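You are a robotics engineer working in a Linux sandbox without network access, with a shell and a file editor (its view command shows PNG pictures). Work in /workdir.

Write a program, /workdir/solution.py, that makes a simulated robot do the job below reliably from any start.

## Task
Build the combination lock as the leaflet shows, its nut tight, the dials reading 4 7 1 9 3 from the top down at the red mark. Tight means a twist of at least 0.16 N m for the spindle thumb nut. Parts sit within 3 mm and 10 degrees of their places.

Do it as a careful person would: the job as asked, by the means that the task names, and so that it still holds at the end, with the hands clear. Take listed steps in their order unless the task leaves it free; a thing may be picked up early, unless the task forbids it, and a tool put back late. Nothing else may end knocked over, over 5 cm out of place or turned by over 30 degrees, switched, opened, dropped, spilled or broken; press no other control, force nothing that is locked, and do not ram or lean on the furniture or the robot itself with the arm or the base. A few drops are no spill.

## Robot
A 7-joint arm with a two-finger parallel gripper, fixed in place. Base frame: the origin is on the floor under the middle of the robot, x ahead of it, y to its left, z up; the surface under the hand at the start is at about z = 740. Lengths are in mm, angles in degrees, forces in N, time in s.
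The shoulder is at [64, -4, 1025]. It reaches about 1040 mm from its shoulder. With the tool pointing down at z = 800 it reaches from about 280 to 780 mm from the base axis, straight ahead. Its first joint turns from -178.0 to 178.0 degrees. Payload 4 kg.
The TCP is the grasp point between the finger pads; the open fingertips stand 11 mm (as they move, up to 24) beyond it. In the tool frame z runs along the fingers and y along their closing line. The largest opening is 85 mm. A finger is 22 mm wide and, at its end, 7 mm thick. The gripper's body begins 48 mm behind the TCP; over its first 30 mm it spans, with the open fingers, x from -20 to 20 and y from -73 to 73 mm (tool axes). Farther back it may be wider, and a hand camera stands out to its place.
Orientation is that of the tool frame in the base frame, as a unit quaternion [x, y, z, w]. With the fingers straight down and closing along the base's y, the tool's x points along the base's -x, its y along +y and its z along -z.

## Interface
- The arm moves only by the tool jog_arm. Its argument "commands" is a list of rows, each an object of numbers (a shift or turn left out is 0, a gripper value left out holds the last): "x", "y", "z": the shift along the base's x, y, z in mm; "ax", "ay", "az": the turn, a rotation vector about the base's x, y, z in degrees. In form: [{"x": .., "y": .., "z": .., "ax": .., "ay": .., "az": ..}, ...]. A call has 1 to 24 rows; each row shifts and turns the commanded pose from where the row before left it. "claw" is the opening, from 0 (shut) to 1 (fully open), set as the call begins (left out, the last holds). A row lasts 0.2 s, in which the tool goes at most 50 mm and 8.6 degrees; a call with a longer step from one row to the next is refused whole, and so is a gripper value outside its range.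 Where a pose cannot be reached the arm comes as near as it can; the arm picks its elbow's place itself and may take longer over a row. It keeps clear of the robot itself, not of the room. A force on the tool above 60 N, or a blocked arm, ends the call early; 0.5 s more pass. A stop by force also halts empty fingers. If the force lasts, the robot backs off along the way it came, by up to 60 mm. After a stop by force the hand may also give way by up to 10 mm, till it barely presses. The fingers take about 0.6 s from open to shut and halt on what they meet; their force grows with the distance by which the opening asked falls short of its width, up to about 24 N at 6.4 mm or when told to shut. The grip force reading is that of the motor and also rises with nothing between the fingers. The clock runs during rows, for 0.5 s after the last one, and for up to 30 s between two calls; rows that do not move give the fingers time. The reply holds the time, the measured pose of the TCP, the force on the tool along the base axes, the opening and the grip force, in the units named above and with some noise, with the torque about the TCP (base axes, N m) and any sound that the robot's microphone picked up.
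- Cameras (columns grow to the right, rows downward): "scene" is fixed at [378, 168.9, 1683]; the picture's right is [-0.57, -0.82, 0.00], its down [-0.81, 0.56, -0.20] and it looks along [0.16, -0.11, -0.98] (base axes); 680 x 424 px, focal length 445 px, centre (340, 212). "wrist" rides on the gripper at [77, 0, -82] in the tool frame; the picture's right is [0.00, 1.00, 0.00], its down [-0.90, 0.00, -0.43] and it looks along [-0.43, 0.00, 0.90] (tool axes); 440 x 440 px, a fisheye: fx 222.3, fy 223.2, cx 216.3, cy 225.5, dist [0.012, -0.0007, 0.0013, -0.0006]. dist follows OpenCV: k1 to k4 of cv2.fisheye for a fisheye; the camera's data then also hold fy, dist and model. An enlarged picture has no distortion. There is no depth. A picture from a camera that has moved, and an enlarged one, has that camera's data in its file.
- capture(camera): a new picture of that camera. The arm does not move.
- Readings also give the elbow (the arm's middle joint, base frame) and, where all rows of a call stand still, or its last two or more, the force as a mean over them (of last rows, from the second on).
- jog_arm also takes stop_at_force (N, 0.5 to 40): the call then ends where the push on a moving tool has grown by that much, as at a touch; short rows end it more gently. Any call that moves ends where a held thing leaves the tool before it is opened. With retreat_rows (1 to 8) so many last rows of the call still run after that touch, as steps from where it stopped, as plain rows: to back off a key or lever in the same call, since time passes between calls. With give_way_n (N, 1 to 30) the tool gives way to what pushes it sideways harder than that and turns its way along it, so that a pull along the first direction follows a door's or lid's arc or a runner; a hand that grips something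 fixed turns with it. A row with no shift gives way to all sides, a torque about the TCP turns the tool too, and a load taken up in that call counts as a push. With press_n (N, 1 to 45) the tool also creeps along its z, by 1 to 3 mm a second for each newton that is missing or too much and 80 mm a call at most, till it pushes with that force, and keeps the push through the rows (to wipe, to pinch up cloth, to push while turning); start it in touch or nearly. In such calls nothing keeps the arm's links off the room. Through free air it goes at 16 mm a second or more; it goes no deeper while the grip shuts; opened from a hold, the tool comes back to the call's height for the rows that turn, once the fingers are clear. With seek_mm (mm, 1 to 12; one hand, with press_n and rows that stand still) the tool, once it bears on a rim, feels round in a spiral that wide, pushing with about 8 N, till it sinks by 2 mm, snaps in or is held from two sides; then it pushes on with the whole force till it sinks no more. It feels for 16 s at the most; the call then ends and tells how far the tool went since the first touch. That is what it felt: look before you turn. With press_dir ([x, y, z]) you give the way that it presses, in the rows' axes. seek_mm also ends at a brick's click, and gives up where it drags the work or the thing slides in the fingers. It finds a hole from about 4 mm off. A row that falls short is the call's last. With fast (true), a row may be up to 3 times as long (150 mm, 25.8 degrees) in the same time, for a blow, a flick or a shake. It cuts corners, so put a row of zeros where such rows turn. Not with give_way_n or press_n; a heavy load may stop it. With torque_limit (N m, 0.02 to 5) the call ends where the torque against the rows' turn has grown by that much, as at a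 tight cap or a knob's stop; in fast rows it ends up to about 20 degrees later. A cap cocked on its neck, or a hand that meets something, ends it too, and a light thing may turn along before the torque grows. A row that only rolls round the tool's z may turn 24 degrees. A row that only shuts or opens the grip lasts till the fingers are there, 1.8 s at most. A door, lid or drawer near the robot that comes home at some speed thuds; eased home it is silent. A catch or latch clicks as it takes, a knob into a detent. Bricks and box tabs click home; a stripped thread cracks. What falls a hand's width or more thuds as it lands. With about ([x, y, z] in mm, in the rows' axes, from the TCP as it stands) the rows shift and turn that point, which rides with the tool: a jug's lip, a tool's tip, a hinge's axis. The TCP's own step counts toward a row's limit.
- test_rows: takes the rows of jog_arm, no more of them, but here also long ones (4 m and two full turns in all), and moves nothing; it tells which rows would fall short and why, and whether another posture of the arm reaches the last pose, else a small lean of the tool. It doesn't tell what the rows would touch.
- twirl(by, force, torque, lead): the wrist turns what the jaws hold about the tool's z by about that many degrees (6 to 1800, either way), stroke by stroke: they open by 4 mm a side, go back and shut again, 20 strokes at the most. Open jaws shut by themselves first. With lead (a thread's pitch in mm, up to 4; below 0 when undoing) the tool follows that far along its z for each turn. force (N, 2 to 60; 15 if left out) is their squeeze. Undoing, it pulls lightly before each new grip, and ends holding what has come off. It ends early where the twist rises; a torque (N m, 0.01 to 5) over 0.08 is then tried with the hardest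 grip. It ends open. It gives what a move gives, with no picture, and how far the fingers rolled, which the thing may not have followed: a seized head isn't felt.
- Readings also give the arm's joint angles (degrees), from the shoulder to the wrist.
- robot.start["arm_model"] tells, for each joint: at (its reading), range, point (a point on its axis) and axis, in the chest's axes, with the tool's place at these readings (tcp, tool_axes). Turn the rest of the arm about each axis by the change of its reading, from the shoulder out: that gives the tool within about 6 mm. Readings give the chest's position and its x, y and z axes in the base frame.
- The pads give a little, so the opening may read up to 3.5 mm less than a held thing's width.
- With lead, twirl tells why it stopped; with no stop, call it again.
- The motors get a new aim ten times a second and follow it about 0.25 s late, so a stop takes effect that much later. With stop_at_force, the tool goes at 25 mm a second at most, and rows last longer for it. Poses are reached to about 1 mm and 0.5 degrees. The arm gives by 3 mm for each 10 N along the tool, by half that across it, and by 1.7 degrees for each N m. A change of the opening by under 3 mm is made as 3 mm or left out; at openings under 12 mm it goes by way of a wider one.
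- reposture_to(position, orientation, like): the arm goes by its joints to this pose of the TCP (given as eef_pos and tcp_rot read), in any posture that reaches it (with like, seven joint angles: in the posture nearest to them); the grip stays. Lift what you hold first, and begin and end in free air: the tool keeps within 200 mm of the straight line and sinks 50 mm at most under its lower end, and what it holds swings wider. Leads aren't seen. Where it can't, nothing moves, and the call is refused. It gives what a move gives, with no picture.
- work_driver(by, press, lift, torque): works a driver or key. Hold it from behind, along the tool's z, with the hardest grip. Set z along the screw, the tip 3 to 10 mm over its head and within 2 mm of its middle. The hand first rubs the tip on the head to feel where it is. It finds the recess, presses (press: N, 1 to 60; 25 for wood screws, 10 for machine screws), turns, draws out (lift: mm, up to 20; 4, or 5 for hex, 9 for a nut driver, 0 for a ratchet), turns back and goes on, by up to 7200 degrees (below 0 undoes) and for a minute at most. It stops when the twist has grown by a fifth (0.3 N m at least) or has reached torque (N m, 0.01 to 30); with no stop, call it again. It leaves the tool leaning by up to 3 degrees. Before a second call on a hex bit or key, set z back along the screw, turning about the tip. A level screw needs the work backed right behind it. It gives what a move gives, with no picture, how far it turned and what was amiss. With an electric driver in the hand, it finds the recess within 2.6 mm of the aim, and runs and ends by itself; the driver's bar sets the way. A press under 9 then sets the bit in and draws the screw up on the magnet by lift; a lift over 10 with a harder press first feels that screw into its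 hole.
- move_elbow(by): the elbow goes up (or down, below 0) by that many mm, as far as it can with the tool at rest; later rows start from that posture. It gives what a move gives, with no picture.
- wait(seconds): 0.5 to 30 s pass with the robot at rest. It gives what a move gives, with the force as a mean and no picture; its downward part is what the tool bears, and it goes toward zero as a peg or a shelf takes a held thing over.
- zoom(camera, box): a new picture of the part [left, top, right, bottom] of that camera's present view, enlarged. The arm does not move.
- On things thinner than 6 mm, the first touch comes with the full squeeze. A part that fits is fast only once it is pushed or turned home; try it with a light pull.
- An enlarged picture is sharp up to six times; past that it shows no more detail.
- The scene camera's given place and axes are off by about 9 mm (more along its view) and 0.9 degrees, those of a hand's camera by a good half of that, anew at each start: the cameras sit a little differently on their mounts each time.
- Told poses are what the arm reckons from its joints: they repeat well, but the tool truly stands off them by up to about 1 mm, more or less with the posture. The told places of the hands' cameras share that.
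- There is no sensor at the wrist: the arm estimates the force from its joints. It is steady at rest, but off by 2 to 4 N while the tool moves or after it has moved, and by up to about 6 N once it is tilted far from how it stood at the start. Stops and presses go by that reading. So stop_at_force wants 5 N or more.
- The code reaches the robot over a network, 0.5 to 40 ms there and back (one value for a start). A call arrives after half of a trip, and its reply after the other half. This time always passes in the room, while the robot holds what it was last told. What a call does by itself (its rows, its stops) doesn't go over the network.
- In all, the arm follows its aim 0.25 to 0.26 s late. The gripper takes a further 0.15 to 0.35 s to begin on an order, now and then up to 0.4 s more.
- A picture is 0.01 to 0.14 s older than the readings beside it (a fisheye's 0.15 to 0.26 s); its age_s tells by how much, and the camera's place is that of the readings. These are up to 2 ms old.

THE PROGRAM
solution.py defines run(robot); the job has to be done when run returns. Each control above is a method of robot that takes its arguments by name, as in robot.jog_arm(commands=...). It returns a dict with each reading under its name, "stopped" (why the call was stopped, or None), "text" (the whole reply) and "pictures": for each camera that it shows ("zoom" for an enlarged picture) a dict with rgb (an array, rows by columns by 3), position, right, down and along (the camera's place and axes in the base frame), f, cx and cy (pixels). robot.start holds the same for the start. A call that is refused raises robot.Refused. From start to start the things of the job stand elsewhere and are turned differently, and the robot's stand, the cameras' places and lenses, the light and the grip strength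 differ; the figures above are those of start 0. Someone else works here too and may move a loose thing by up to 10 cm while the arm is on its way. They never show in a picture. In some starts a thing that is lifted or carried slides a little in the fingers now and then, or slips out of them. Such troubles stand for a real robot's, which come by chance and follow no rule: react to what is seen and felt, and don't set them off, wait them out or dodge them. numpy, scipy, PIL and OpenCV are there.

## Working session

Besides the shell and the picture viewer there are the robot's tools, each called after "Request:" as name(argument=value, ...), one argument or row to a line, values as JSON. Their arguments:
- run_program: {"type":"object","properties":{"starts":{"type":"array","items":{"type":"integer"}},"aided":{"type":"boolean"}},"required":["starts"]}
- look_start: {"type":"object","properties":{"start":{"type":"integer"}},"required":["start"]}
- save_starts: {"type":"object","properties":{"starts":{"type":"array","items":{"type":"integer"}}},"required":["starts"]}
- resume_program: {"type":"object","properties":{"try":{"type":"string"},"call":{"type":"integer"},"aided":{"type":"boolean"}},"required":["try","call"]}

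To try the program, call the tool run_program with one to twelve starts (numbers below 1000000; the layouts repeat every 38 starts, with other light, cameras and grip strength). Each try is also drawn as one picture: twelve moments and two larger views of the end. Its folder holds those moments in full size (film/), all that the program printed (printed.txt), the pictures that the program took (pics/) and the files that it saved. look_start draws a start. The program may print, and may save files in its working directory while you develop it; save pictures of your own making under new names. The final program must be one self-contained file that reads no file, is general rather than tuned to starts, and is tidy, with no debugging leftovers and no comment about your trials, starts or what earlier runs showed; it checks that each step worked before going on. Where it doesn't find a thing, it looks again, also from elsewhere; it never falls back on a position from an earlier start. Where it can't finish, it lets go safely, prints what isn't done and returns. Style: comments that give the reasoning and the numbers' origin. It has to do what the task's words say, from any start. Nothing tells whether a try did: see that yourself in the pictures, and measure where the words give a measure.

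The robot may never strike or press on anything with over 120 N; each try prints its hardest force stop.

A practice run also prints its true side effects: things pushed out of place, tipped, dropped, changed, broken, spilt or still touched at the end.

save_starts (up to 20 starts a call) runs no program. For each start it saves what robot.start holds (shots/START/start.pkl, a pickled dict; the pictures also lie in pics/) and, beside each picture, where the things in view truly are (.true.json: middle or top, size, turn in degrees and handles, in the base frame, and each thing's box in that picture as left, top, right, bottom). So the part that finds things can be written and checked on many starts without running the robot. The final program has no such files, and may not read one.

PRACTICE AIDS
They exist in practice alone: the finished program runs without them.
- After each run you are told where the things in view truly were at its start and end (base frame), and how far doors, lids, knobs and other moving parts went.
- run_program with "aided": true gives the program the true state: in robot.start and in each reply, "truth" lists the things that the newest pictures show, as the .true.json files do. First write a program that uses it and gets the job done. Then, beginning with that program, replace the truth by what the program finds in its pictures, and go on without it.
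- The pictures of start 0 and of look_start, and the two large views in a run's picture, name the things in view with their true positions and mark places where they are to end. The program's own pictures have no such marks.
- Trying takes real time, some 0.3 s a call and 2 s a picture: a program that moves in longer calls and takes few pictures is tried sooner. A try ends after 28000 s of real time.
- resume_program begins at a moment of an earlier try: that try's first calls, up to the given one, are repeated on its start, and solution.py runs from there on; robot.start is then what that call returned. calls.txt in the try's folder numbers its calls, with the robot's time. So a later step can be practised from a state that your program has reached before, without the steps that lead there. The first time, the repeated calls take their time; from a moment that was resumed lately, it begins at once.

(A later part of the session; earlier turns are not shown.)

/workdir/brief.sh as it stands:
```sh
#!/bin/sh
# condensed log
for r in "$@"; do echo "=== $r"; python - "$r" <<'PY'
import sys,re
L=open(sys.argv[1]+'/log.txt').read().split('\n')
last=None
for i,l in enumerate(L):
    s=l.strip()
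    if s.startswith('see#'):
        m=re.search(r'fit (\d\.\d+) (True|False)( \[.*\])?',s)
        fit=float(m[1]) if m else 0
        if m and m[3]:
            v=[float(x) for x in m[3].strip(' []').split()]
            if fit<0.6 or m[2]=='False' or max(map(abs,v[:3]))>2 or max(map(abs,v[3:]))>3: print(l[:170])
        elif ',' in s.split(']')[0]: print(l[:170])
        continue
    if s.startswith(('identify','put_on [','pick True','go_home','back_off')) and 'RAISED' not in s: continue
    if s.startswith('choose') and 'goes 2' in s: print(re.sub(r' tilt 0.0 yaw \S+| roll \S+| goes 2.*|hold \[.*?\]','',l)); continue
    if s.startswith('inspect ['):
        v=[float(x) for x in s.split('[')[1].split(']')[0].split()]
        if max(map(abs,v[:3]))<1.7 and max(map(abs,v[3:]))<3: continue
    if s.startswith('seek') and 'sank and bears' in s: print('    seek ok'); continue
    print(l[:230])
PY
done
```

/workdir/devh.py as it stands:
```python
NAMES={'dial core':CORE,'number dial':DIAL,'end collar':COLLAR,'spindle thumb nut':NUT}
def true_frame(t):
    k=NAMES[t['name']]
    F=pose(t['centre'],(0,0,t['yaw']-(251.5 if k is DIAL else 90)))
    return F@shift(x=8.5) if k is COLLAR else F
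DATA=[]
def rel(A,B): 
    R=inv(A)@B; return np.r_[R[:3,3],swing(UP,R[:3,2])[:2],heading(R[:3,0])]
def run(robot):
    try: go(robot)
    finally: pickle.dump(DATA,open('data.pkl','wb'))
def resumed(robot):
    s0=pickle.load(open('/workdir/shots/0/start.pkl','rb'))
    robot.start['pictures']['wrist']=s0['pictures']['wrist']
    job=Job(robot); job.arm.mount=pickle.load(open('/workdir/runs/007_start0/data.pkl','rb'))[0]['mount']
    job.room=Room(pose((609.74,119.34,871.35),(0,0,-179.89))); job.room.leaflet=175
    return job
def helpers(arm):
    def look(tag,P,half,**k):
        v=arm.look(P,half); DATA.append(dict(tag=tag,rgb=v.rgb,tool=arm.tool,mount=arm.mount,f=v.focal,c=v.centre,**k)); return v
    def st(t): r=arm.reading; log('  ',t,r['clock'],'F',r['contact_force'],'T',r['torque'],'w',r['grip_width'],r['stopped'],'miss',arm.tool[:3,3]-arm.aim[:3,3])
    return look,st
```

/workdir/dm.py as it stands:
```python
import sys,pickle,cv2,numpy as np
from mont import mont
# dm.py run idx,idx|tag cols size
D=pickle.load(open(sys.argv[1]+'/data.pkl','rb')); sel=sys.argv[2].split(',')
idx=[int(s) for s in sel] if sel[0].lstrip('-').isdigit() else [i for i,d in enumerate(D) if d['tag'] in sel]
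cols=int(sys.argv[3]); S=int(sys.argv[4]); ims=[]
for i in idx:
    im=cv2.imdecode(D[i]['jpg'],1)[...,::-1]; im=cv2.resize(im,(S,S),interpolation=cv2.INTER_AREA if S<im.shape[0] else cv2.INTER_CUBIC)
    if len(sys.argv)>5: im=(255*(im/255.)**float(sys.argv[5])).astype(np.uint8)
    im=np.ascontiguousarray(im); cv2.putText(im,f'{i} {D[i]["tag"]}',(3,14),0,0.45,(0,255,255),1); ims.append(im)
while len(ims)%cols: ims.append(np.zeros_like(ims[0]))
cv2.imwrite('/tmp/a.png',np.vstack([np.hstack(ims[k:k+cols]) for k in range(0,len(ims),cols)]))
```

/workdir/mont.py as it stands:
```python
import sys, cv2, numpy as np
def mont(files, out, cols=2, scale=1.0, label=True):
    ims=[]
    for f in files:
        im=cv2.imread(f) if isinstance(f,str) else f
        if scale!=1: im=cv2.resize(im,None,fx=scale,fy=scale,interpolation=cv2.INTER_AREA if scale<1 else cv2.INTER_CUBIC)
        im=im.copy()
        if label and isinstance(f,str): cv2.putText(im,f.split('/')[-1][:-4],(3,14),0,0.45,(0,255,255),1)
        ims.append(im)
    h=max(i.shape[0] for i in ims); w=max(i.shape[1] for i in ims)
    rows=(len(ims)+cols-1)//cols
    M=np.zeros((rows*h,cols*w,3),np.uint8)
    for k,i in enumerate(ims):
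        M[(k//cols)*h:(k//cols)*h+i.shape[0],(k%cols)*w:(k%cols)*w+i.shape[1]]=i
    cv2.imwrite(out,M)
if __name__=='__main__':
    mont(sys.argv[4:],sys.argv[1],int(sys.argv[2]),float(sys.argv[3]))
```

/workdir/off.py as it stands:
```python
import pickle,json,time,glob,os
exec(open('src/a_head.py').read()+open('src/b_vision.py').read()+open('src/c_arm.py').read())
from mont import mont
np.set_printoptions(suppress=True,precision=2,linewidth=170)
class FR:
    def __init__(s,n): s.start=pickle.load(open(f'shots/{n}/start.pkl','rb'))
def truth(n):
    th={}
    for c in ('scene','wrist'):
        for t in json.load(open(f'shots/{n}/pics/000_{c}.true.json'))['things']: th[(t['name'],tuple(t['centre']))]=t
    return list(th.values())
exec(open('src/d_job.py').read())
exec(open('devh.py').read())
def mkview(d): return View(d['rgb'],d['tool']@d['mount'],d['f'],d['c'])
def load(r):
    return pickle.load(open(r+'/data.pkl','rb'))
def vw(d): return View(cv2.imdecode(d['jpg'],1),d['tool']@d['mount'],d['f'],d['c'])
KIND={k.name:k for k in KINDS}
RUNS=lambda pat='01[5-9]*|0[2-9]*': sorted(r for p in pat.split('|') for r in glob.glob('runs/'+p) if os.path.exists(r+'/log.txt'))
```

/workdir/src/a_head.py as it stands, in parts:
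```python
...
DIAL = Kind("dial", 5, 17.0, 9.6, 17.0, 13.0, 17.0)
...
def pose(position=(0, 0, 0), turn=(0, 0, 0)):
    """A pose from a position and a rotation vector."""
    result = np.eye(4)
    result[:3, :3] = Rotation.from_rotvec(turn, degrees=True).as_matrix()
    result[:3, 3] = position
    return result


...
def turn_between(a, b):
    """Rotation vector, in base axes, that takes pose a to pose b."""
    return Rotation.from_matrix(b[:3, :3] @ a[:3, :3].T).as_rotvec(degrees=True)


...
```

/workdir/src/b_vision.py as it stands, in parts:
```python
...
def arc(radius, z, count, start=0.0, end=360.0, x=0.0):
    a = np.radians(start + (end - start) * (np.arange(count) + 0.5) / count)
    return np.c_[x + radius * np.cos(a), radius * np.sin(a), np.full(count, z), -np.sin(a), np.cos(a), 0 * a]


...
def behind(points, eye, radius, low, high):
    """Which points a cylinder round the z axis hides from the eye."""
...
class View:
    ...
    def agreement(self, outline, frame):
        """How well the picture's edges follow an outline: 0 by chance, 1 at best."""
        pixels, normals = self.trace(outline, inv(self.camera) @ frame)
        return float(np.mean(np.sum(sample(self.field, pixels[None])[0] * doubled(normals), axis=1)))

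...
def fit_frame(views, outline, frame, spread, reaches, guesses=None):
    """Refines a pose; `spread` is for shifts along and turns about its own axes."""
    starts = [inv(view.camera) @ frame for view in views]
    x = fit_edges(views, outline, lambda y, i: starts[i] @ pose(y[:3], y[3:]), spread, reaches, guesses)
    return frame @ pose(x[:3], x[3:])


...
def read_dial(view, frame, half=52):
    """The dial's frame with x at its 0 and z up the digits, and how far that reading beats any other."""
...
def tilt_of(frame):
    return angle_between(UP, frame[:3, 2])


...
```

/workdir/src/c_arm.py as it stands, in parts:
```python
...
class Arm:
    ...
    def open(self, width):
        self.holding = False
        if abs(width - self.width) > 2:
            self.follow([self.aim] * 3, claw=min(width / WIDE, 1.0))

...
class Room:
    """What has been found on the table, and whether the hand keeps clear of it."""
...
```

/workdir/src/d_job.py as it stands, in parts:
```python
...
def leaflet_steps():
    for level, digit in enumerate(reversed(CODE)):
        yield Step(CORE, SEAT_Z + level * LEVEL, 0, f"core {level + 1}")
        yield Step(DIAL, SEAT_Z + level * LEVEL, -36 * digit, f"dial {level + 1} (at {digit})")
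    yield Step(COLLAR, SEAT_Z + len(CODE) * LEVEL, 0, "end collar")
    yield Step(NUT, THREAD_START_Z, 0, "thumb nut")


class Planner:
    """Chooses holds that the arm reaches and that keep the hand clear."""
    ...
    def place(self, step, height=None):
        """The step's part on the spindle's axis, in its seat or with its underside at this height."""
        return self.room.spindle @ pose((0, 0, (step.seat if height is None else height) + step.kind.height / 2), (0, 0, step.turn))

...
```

```bash
cd /workdir && ./brief.sh runs/021_start11 | grep -n "nut\|RAISED\|short\|topple" | sed -n 1,70p | cut -c1-260; ./brief.sh runs/021_start0 | grep -n "collar\|RAISED\|short" | head -30 | cut -c1-260
```

```text
9:  topple [699.2  83.4 767.2] tilt 89.8 yaw 173.3 [701.5 104.  802.1] tilt 180.0 yaw -96.5 [0.1s]
15:  topple [522.5 -49.7 767.9] tilt 90.2 yaw 0.4 [522.3 -26.7 802.8] tilt 180.0 yaw -89.7 [0.0s]
18:      see#[44, 45, 46] nut [566.2 314.5 764.9] tilt 89.6 yaw 25.0 fit 0.78 True 
21:  topple [566.2 314.5 764.9] tilt 90.4 yaw 25.0 [575.8 294.1 796.8] tilt 180.0 yaw 115.2 [0.1s]
22:      see#[48, 49, 50] nut [558.1 331.7 754.6] tilt 0.7 yaw -0.1 fit 0.65 True 
25:    see#[51] nut [560.4 334.1 755.6] tilt 2.7 yaw -0.1 fit 0.31 True [ 3.1  1.1 -1.9 -1.   2.5 -0. ]
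26:  pick RAISED Trouble("the nut isn't where it was") | stopped: None w 40.4 at [541.  312.4 813.7] t 390.7 [18.5, 40.8, -6.8, 115.4, -122.5, 17.0, -29.0]
28:    short [529.  280.7 934.5] to [650.3 328.3 814.6] [-1.5, 1.2, -1.8]  [11.6, 72.3, -95.9, 70.8, -93.0, -117.5, 175.4]
29:  pick RAISED Trouble('the arm stopped on its way') | stopped: None w 35.5 at [529.  280.7 934.5] t 411.3 [11.6, 72.3, -95.9, 70.8, -93.0, -117.5, 175.4]
30:      short [527.  280.1 947.7] to [ 529.   280.7 1070. ] [-0.6, 0.6, -1.1]  [11.6, 70.9, -96.2, 70.7, -93.8, -117.9, 175.4]
57:  topple [700.2  40.2 767.4] tilt 89.6 yaw -12.5 [704.7  60.5 802.3] tilt 180.0 yaw -102.5 [0.1s]
65:  topple [591.7 -48.5 768. ] tilt 89.9 yaw -179.6 [591.6 -25.5 802.9] tilt 180.0 yaw -89.7 [0.1s]
69:choose thumb nut [558.8 330.4 757.5]  pitch -0.0 side 45
70:    see#[106] nut [558.1 331.6 755. ] tilt 0.2 yaw -0.0 fit 0.67 True [-0.7  1.2 -2.5 -0.2  0.  -0. ]
71:    see#[107] nut [660.1 220.9 895.6] tilt 0.4 yaw -179.8 fit 0.60 True [-0.7 -0.7 -2.9 -0.6 -0.1  0. ]
73:    see#[108] nut [659.7 221.6 865.8] tilt 1.1 yaw 180.0 fit 0.55 True [-0.1 -1.4 -2.6 -0.5 -1.   0. ]
79:    see#[109] nut [659.1 220.1 867.3] tilt 5.2 yaw 179.9 fit 0.31 True [ 0.5  0.1 -1.1  3.  -4.3 -0.1]
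80:    see#[110] nut [659.4 220.8 867.2] tilt 5.4 yaw 180.0 fit 0.29 True [ 0.2 -0.5 -1.3  0.4 -5.4 -0. ]
81:    see#[111] nut [659.2 219.4 865. ] tilt 0.7 yaw 180.0 fit 0.67 True [ 0.5  0.8 -3.5  0.5  0.4  0. ]
83:    short [659.7 219.4 904.7] to [660.  219.5 927. ] [-0.1, 0.8, -0.2] stopped in row 1: the held thing left the tool; the commanded pose is  [19.2, 52.5, -2.0, 49.8, 1.5, 78.1, -2.5]
85:    see#[112] nut [659.9 219.4 865.6] tilt 1.4 yaw 180.0 fit 0.71 True [-0.3  0.8 -2.9  0.1  1.4  0. ]
91:    see#[113] nut [659.2 220.1 867.2] tilt 4.4 yaw 179.9 fit 0.28 True [ 0.5  0.1 -1.3  2.6 -3.6 -0.1]
92:    see#[114] nut [659.  219.9 867.4] tilt 4.7 yaw 179.9 fit 0.29 True [ 0.6  0.3 -1.1  1.7 -4.3 -0.1]
93:    see#[115] nut [659.2 219.3 865.4] tilt 0.2 yaw 180.0 fit 0.75 True [ 0.4  0.9 -3.1  0.   0.2  0. ]
96:    see#[116] nut [659.9 219.1 865.3] tilt 0.4 yaw 180.0 fit 0.74 True [-0.2  1.1 -3.2 -0.4 -0.   0. ]
97:    see#[117] nut [659.4 220.9 865.9] tilt 0.7 yaw 180.0 fit 0.54 True [ 0.3 -0.7 -2.6 -0.7  0.  -0. ]
103:    see#[118] nut [660.2 219.6 867.4] tilt 4.8 yaw 179.9 fit 0.26 True [-0.6  0.7 -1.1  2.1 -4.4 -0.1]
104:    see#[119] nut [658.7 219.8 865.8] tilt 2.2 yaw 180.0 fit 0.53 True [ 0.9  0.4 -2.7 -0.7 -2.1  0. ]
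110:    see#[120] nut [659.3 220.4 867.6] tilt 5.1 yaw 179.9 fit 0.31 True [ 0.4 -0.2 -0.9  1.7 -4.8 -0.1]
111:    see#[121] nut [658.5 221.  865.7] tilt 0.8 yaw 180.0 fit 0.51 True [ 1.2 -0.8 -2.8  0.8 -0.3 -0. ]
117:    see#[122] nut [659.5 219.5 867.4] tilt 4.8 yaw 179.9 fit 0.30 True [ 0.1  0.7 -1.1  1.1 -4.6 -0. ]
118:    see#[123] nut [659.3 219.8 867.3] tilt 5.0 yaw 179.9 fit 0.28 True [ 0.3  0.4 -1.1  0.9 -4.9 -0. ]
119:    see#[124] nut [659.5 219.2 865.6] tilt 0.2 yaw 180.0 fit 0.75 True [ 0.1  1.  -2.9 -0.2  0.1 -0. ]
125:    see#[125] nut [658.4 219.6 866. ] tilt 0.8 yaw 180.0 fit 0.48 True [ 1.2  0.6 -2.5  0.5 -0.6 -0. ]
126:    see#[126] nut [658.5 220.7 865.6] tilt 0.4 yaw 180.0 fit 0.50 True [ 1.1 -0.5 -2.9  0.2 -0.4 -0. ]
132:    see#[127] nut [659.8 219.4 867.3] tilt 5.2 yaw 179.9 fit 0.32 True [-0.2  0.8 -1.1  2.8 -4.4 -0.1]
133:    see#[128] nut [658.7 219.7 865.8] tilt 0.7 yaw 180.0 fit 0.44 True [ 0.9  0.6 -2.7 -0.3 -0.7  0. ]
134:    see#[129] nut [660.2 219.2 865.1] tilt 0.2 yaw 180.0 fit 0.77 True [-0.5  1.  -3.4 -0.1 -0.1  0. ]
137:    see#[130] nut [660.5 220.1 865.2] tilt 1.3 yaw 180.0 fit 0.69 True [-0.9  0.1 -3.3  1.3 -0.2 -0. ]
138:    see#[131] nut [659.5 221.6 865.7] tilt 1.0 yaw 180.0 fit 0.62 True [ 0.2 -1.4 -2.8  1.  -0.2 -0. ]
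144:    see#[132] nut [659.4 219.6 867.5] tilt 4.7 yaw 179.9 fit 0.35 True [ 0.3  0.7 -1.   1.5 -4.5 -0.1]
145:    see#[133] nut [658.5 220.1 865.5] tilt 1.7 yaw 180.0 fit 0.54 True [ 1.1  0.1 -3.  -1.6 -0.7  0. ]
151:    see#[134] nut [658.7 220.2 867.4] tilt 4.9 yaw 179.9 fit 0.30 True [ 0.9  0.  -1.1  2.7 -4.1 -0.1]
152:    see#[135] nut [659.1 220.7 867.3] tilt 4.3 yaw 180.0 fit 0.27 True [ 0.5 -0.5 -1.2 -0.3 -4.3  0. ]
153:    see#[136] nut [659.6 219.4 865.6] tilt 1.2 yaw 180.0 fit 0.66 True [-0.   0.8 -2.9  0.6  1.   0. ]
159:    see#[137] nut [659.3 219.4 867.3] tilt 4.1 yaw 180.0 fit 0.33 True [ 0.3  0.8 -1.2  0.8 -4.  -0. ]
160:    see#[138] nut [658.4 219.7 865.8] tilt 2.1 yaw 180.0 fit 0.55 True [ 1.3  0.5 -2.7 -2.1  0.2 -0. ]
166:    see#[139] nut [659.4 220.  867.5] tilt 4.6 yaw 179.9 fit 0.29 True [ 0.3  0.2 -1.   1.9 -4.2 -0.1]
167:    see#[140] nut [659.2 220.3 866.9] tilt 4.7 yaw 180.0 fit 0.33 True [ 0.4 -0.1 -1.6 -0.2 -4.7  0. ]
168:    see#[141] nut [658.8 219.7 865.3] tilt 0.3 yaw 180.0 fit 0.69 True [ 0.8  0.5 -3.2  0.2  0.2  0. ]
171:    see#[142] nut [659.8 219.3 865.6] tilt 0.2 yaw 180.0 fit 0.75 True [-0.1  0.9 -2.9 -0.1  0.1 -0. ]
177:    see#[143] nut [659.1 220.2 867.4] tilt 4.2 yaw 179.9 fit 0.30 True [ 0.5 -0.  -1.1  1.3 -4.  -0. ]
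178:    see#[144] nut [659.  220.6 867.2] tilt 4.7 yaw 179.9 fit 0.27 True [ 0.6 -0.4 -1.2  2.8 -3.8 -0.1]
179:    see#[145] nut [659.3 219.3 865.6] tilt 0.3 yaw 180.0 fit 0.71 True [ 0.3  0.9 -2.9  0.1  0.2  0. ]
185:    see#[146] nut [659.2 220.2 867.4] tilt 4.9 yaw 179.9 fit 0.32 True [ 0.5  0.  -1.1  2.5 -4.1 -0.1]
186:    see#[147] nut [659.1 220.5 867.5] tilt 5.0 yaw -179.9 fit 0.24 True [ 0.5 -0.3 -1.  -3.6 -3.5  0.1]
187:    see#[148] nut [659.3 219.3 865.7] tilt 1.1 yaw 180.0 fit 0.67 True [ 0.3  0.9 -2.8  0.9  0.7  0. ]
193:    see#[149] nut [658.9 220.1 867.3] tilt 4.8 yaw 179.9 fit 0.31 True [ 0.7  0.1 -1.2  1.8 -4.4 -0.1]
194:    see#[150] nut [658.9 220.4 867.2] tilt 4.6 yaw 180.0 fit 0.25 True [ 0.7 -0.2 -1.3  0.5 -4.6 -0. ]
195:    see#[151] nut [659.1 219.4 865.8] tilt 0.3 yaw 180.0 fit 0.71 True [ 0.5  0.8 -2.7  0.2  0.2  0. ]
201:    see#[152] nut [659.6 219.7 867.5] tilt 4.5 yaw 179.9 fit 0.29 True [ 0.   0.5 -1.   3.2 -3.2 -0.1]
202:    see#[153] nut [658.6 219.6 865.6] tilt 2.5 yaw -180.0 fit 0.49 True [ 1.   0.7 -2.9 -1.6 -1.9  0. ]
203:    see#[154] nut [659.6 219.3 865.7] tilt 2.3 yaw -180.0 fit 0.75 True [ 0.   0.9 -2.8 -1.6 -1.6  0. ]
209:    see#[155] nut [659.2 219.8 866.9] tilt 4.6 yaw 179.9 fit 0.33 True [ 0.4  0.5 -1.6  2.  -4.1 -0.1]
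210:    see#[156] nut [658.4 219.8 865.7] tilt 0.3 yaw 180.0 fit 0.57 True [ 1.2  0.4 -2.8 -0.  -0.3  0. ]
216:    see#[157] nut [658.9 219.9 867.3] tilt 3.5 yaw 179.9 fit 0.31 True [ 0.7  0.3 -1.2  2.6 -2.4 -0.1]
217:    see#[158] nut [658.8 219.7 867.3] tilt 4.3 yaw 180.0 fit 0.30 True [ 0.9  0.5 -1.2  0.8 -4.3 -0. ]
218:    see#[159] nut [659.4 219.3 865.5] tilt 1.0 yaw 180.0 fit 0.74 True [ 0.3  0.9 -3.  -0.9  0.5 -0. ]
221:    see#[160] nut [659.6 218.9 865.7] tilt 1.2 yaw 180.0 fit 0.74 True [ 0.1  1.3 -2.8 -1.1  0.4 -0. ]
12:      see#[34, 35, 36] collar [536.7  41.4 767.3] tilt 89.6 yaw -158.3 fit 0.72 True 
44:  pick RAISED Slipped('the part slipped out of the fingers') | stopped: stopped in row 6: the held thing left the tool; the commanded pose is now the measured one w 0.0 at [546.6 292.7 804.3] t 623.9 [25.7, 49.5, -10.0, 77.5, 9.7,
58:  pick RAISED Trouble('the arm is in an awkward posture') | stopped: None w 46.4 at [580.5 -52.4 812.8] t 773.4 [-50.8, 48.5, -41.9, 118.2, 7.2, -2.3, -132.2]
68:choose end collar [546.1  17.5 757.2] tilt 180.0 yaw -134.9 hold [-2.6  0.  19.9] pitch 170.0 roll 0.0 side -180 goes 0
71:choose end collar [555.3 -16.4 757.2] tilt 180.0 yaw 180.0 hold [ 2.6  0.  19.9] pitch -170.0 roll 0.0 side -180 goes 0
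74:choose end collar [554.6 -16.2 757.2] tilt 180.0 yaw 180.0 hold [ 2.6  0.  19.9] pitch -170.0 roll 0.0 side -180 goes 0
77:choose end collar [555.2 -15.8 757.2] tilt 180.0 yaw 180.0 hold [ 2.6  0.  19.9] pitch -170.0 roll 0.0 side -180 goes 0
80:choose end collar [555.4 -15.6 757.2] tilt 180.0 yaw -179.8 hold [ 2.6  0.  19.9] pitch -170.0 roll 0.0 side -180 goes 0
83:choose end collar [555.  -15.9 757.2] tilt 180.0 yaw -179.9 hold [ 2.6  0.  19.9] pitch -170.0 roll 0.0 side -180 goes 0
86:choose end collar [555.6 -16.2 757.2] tilt 180.0 yaw -179.8 hold [ 2.6  0.  19.9] pitch -170.0 roll 0.0 side -180 goes 0
89:choose end collar [555.1 -16.2 757.2] tilt 180.0 yaw -179.3 hold [ 2.6  0.  19.9] pitch -170.0 roll 0.0 side -180 goes 0
92:choose end collar [555.4 -15.9 757.2] tilt 180.0 yaw -179.9 hold [ 2.6  0.  19.9] pitch -170.0 roll 0.0 side -180 goes 0
95:choose end collar [555.9 -15.8 757.2] tilt 180.0 yaw -179.9 hold [ 2.6  0.  19.9] pitch -170.0 roll 0.0 side -180 goes 0
98:choose end collar [554.9 -15.3 757.2] tilt 180.0 yaw 179.3 hold [ 2.6  0.  19.9] pitch -170.0 roll 0.0 side -180 goes 0
101:choose end collar [555.1 -15.4 757.2] tilt 180.0 yaw 179.9 hold [ 2.6  0.  19.9] pitch -170.0 roll 0.0 side -180 goes 0
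104:choose end collar [555.4 -15.8 757.2] tilt 180.0 yaw 180.0 hold [ 2.6  0.  19.9] pitch -170.0 roll 0.0 side -180 goes 0
107:choose end collar [555.4 -15.  757.2] tilt 180.0 yaw -179.9 hold [ 2.6  0.  19.9] pitch -170.0 roll 0.0 side -180 goes 0
110:choose end collar [555.1 -16.1 757.2] tilt 180.0 yaw -180.0 hold [ 2.6  0.  19.9] pitch -170.0 roll 0.0 side -180 goes 0
113:choose end collar [555.6 -15.7 757.2] tilt 180.0 yaw -180.0 hold [ 2.6  0.  19.9] pitch -170.0 roll 0.0 side -180 goes 0
116:choose end collar [556.1 -16.2 757.2] tilt 180.0 yaw 179.1 hold [ 2.6  0.  19.9] pitch -170.0 roll 0.0 side -180 goes 0
119:choose end collar [555.5 -16.1 757.2] tilt 180.0 yaw -179.8 hold [ 2.6  0.  19.9] pitch -170.0 roll 0.0 side -180 goes 0
122:choose end collar [555.2 -15.5 757.2] tilt 180.0 yaw 180.0 hold [ 2.6  0.  19.9] pitch -170.0 roll 0.0 side -180 goes 0
125:choose end collar [554.9 -16.3 757.2] tilt 180.0 yaw -179.9 hold [ 2.6  0.  19.9] pitch -170.0 roll 0.0 side -180 goes 0
128:choose end collar [555.1 -15.7 757.2] tilt 180.0 yaw -179.6 hold [ 2.6  0.  19.9] pitch -170.0 roll 0.0 side -180 goes 0
131:choose end collar [555.5 -16.2 757.2] tilt 180.0 yaw -179.9 hold [ 2.6  0.  19.9] pitch -170.0 roll 0.0 side -180 goes 0
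134:choose end collar [555.5 -16.  757.2] tilt 180.0 yaw 180.0 hold [ 2.6  0.  19.9] pitch -170.0 roll 0.0 side -180 goes 0
137:choose end collar [555.4 -15.8 757.2] tilt 180.0 yaw -179.9 hold [ 2.6  0.  19.9] pitch -170.0 roll 0.0 side -180 goes 0
```

```bash
cd /workdir && grep -n "go_home" runs/021_start13/log.txt | cut -c1-250 | head -12;  grep -n "go_home" runs/021_start0/log.txt runs/021_start11/log.txt | cut -c1-250; grep -n "repost" runs/021_start13/calls.txt | head; python dm.py runs/021_start11 48,49,50,51,106,107,108,109 4 300
```

```text
1:    go_home [12.0, 12.7, 1.5, 87.6, -0.4, 80.0, -0.6] [0.0s]
281:    go_home [41.9, 15.0, 48.8, 89.2, 168.7, -80.9, -168.0] [0.0s]
284:    go_home [39.0, 15.5, 52.4, 89.6, 167.5, -80.7, -166.0] [0.0s]
289:    go_home [54.7, 45.3, 107.0, 89.7, 135.7, -102.0, -130.6] [0.0s]
292:    go_home [35.9, 15.1, 48.4, 89.3, 168.4, -80.6, -167.1] [0.0s]
297:    go_home [54.3, 45.3, 107.0, 89.4, 135.6, -102.6, -130.5] [0.0s]
302:    go_home [55.9, 45.4, 107.3, 89.8, 135.8, -102.3, -130.8] [0.0s]
305:    go_home [36.5, 15.2, 49.1, 89.2, 168.2, -80.9, -166.3] [0.0s]
310:    go_home [54.5, 45.3, 107.2, 89.7, 135.6, -102.4, -131.0] [0.0s]
315:    go_home [56.0, 45.5, 107.4, 89.6, 135.8, -102.3, -131.1] [0.0s]
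318:    go_home [36.8, 15.2, 49.4, 89.0, 168.1, -81.2, -166.7] [0.0s]
323:    go_home [54.5, 45.4, 107.4, 89.8, 135.6, -102.3, -130.1] [0.0s]
runs/021_start0/log.txt:1:    go_home [17.4, 12.5, 1.9, 87.8, -0.6, 79.6, -1.3] [0.0s]
runs/021_start11/log.txt:1:    go_home [24.7, 13.2, -1.2, 86.8, 0.5, 80.1, -3.4] [0.0s]
runs/021_start11/log.txt:98:    go_home [-11.1, 49.6, -103.2, 84.9, -130.6, -103.4, 126.3] [0.0s]
runs/021_start11/log.txt:104:    go_home [29.4, 13.6, -2.8, 86.3, 0.5, 80.0, -4.3] [0.0s]
1:1 8.1 s reposture_to
```

View /tmp/a.png

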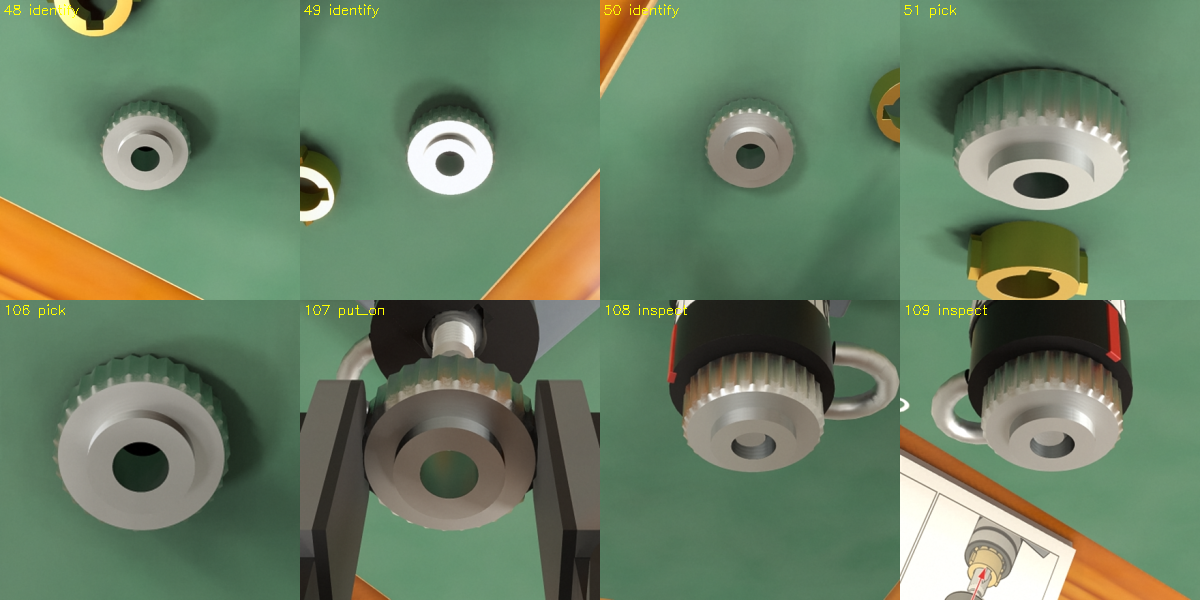

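```bash
cd /workdir && cat > t17.py <<'E'
exec(open('off.py').read())
D=load('runs/021_start11')
V=[vw(D[i]) for i in (48,49,50,51,106)]
def ol(e,hole=4.2,hub=8.0,face=13.15,h=3.0):
    rim=arc(face,6.5-h,54); return np.vstack([arc(hole,6.5,32),arc(hub,6.5,30),rim[~behind(rim,e,hub,6.5-h,6.5)]])
F=pose((558.1,331.7,757.5))
F=fit_frame(V,ol,F,(2,2,2,1,1,1e-3),(1.2,.8,.5,.3,.3)); print(F[:3,3],tilt_of(F))
for r in np.arange(3.8,5.1,.1): print('hole',round(r,1),np.round([v.agreement(arc(r,6.5,32),F) for v in V],2))
for r in np.arange(7.6,8.7,.1): print('hub',round(r,1),np.round([v.agreement(arc(r,6.5,32),F) for v in V],2))
for h in np.arange(2.4,3.7,.2): print('h',round(h,1),np.round([v.agreement(arc(13.15,6.5-h,32),F) for v in V],2))
E
python t17.py; grep -n -B3 "isn't where" runs/021_start7/log.txt | cut -c1-200; grep -n "twirl" runs/021_start11/log.txt | head -14 | cut -c1-250; python - <<'E'
exec(open('/workdir/off.py').read())
D=load('/workdir/runs/021_start16'); print([(i,d['tag']) for i,d in enumerate(D)][-4:])
E
```

```text
[558.04 331.58 757.68] 0.4410634893531338
hole 3.8 [0.67 0.95 0.53 0.55 0.16]
hole 3.9 [0.69 0.97 0.68 0.67 0.26]
hole 4.0 [0.72 0.98 0.8  0.87 0.42]
hole 4.1 [0.77 0.99 0.9  0.93 0.68]
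hole 4.2 [0.86 0.99 0.96 0.96 0.92]
hole 4.3 [0.92 0.99 0.99 0.99 0.99]
hole 4.4 [0.95 0.99 0.99 1.   1.  ]
hole 4.5 [0.96 0.99 0.99 1.   1.  ]
hole 4.6 [0.94 0.99 0.99 0.99 0.96]
hole 4.7 [0.87 0.99 0.94 0.88 0.72]
hole 4.8 [0.76 0.96 0.85 0.7  0.31]
hole 4.9 [0.63 0.87 0.74 0.47 0.07]
hole 5.0 [0.53 0.72 0.61 0.24 0.03]
hub 7.6 [0.06 0.01 0.04 0.07 0.03]
hub 7.7 [0.11 0.05 0.06 0.14 0.04]
hub 7.8 [0.2  0.12 0.11 0.22 0.04]
hub 7.9 [0.3  0.2  0.19 0.34 0.05]
hub 8.0 [0.4  0.27 0.26 0.48 0.04]
hub 8.1 [0.49 0.32 0.36 0.6  0.2 ]
hub 8.2 [0.57 0.34 0.44 0.68 0.44]
hub 8.3 [0.62 0.35 0.46 0.74 0.58]
hub 8.4 [0.62 0.35 0.47 0.74 0.64]
hub 8.5 [0.57 0.33 0.48 0.68 0.64]
hub 8.6 [0.49 0.3  0.46 0.66 0.48]
h 2.4 [0.72 0.99 0.82 0.32 0.96]
h 2.6 [0.81 0.99 0.81 0.54 0.98]
h 2.8 [0.89 0.99 0.78 0.86 0.98]
h 3.0 [0.94 0.99 0.75 0.79 0.96]
h 3.2 [0.96 0.99 0.72 0.59 0.89]
h 3.4 [0.97 0.99 0.68 0.3  0.69]
h 3.6 [0.97 0.99 0.64 0.07 0.47]
59-  survey 12 parts [0.7s]
60-choose core 1 [527.4 296.  746.6] tilt 180.0 yaw -86.9 hold [ 6.6  0.  20.8] pitch -137.0 roll 0.0 side 162 goes 0
61-    see#[35] collar [531.1 296.3 750.8] tilt 3.3 yaw -86.8 fit 0.12 False [-0.   3.6  4.2 -2.2 -2.4  0. ]
62:  pick RAISED Trouble("the collar isn't where it was") | stopped: None w 46.4 at [515.5 323.8 801. ] t 200.1 [43.5, 68.3, -26.1, 57.3, 55.5, 94.0, 35.5]
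243:    twirl 360 0.25 False rolled 0.0 the grip shut on nothing [658.6 219.5 895.4] [0.0s]
247:    twirl 450 0.25 False rolled 450.0 None [659.7 220.3 888.7] [0.0s]
248:    twirl 90 0.21 False rolled 90.0 None [659.9 221.  889. ] [0.0s]
249:    twirl 90 0.18 False rolled 90.0 None [659.4 221.  888.9] [0.0s]
255:    twirl 900 0.25 False rolled 0.0 the jaws are shut, and hold nothing [660.  219.5 897.8] [0.0s]
260:    twirl 450 0.25 False rolled 450.0 None [658.7 220.4 889.9] [0.0s]
261:    twirl 90 0.21 False rolled 90.0 None [659.1 220.3 889.8] [0.0s]
262:    twirl 90 0.18 False rolled 90.0 None [658.2 220.2 889.7] [0.0s]
268:    twirl 900 0.25 False rolled 1.0 the grip shut on nothing [658.5 220.1 897.7] [0.0s]
273:    twirl 450 0.25 False rolled 450.0 None [659.  219.9 888.9] [0.0s]
274:    twirl 90 0.21 False rolled 90.0 None [659.  220.6 889.4] [0.0s]
275:    twirl 90 0.18 False rolled 90.0 None [658.9 219.5 888.8] [0.0s]
280:    twirl 450 0.25 False rolled 450.0 None [659.  220.2 888.3] [0.0s]
281:    twirl 90 0.21 False rolled 90.0 None [659.3 220.2 888.1] [0.0s]
[(66, 'inspect'), (67, 'check'), (68, 'check'), (69, 'end')]
```

```bash
cd /workdir && python - <<'E'
exec(open('off.py').read())
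ims=[]
for r,idx in (('021_start7',[35]),('021_start16',[67,68])):
    D=load('runs/'+r)
    ims+=[cv2.resize(cv2.imdecode(D[i]['jpg'],1)[...,::-1],(420,420),interpolation=cv2.INTER_AREA) for i in idx]
cv2.imwrite('/tmp/a.png',np.hstack(ims))
room=Room(D[-1]['spindle']); pl=Planner(None,room)
for i in (67,68):
    v=vw(D[i])
    for s in leaflet_steps():
        if s.kind is DIAL:
            f,lead=read_dial(v,pl.place(s)); print(i,s.name,turn_between(pl.place(s),f).round(),round(lead,3))
E
```

```text
67 dial 1 (at 3) [  -0.   -0. -139.] 0.026
67 dial 2 (at 9) [ 0.  0. -2.] 0.096
67 dial 3 (at 1) [0. 0. 2.] 0.09
67 dial 4 (at 7) [0. 0. 2.] 0.089
67 dial 5 (at 4) [0. 0. 2.] 0.057
68 dial 1 (at 3) [-105. -147.    0.] 0.039
68 dial 2 (at 9) [0. 0. 1.] 0.167
68 dial 3 (at 1) [0. 0. 3.] 0.007
68 dial 4 (at 7) [0. 0. 4.] 0.005
68 dial 5 (at 4) [0. 0. 1.] 0.045
```

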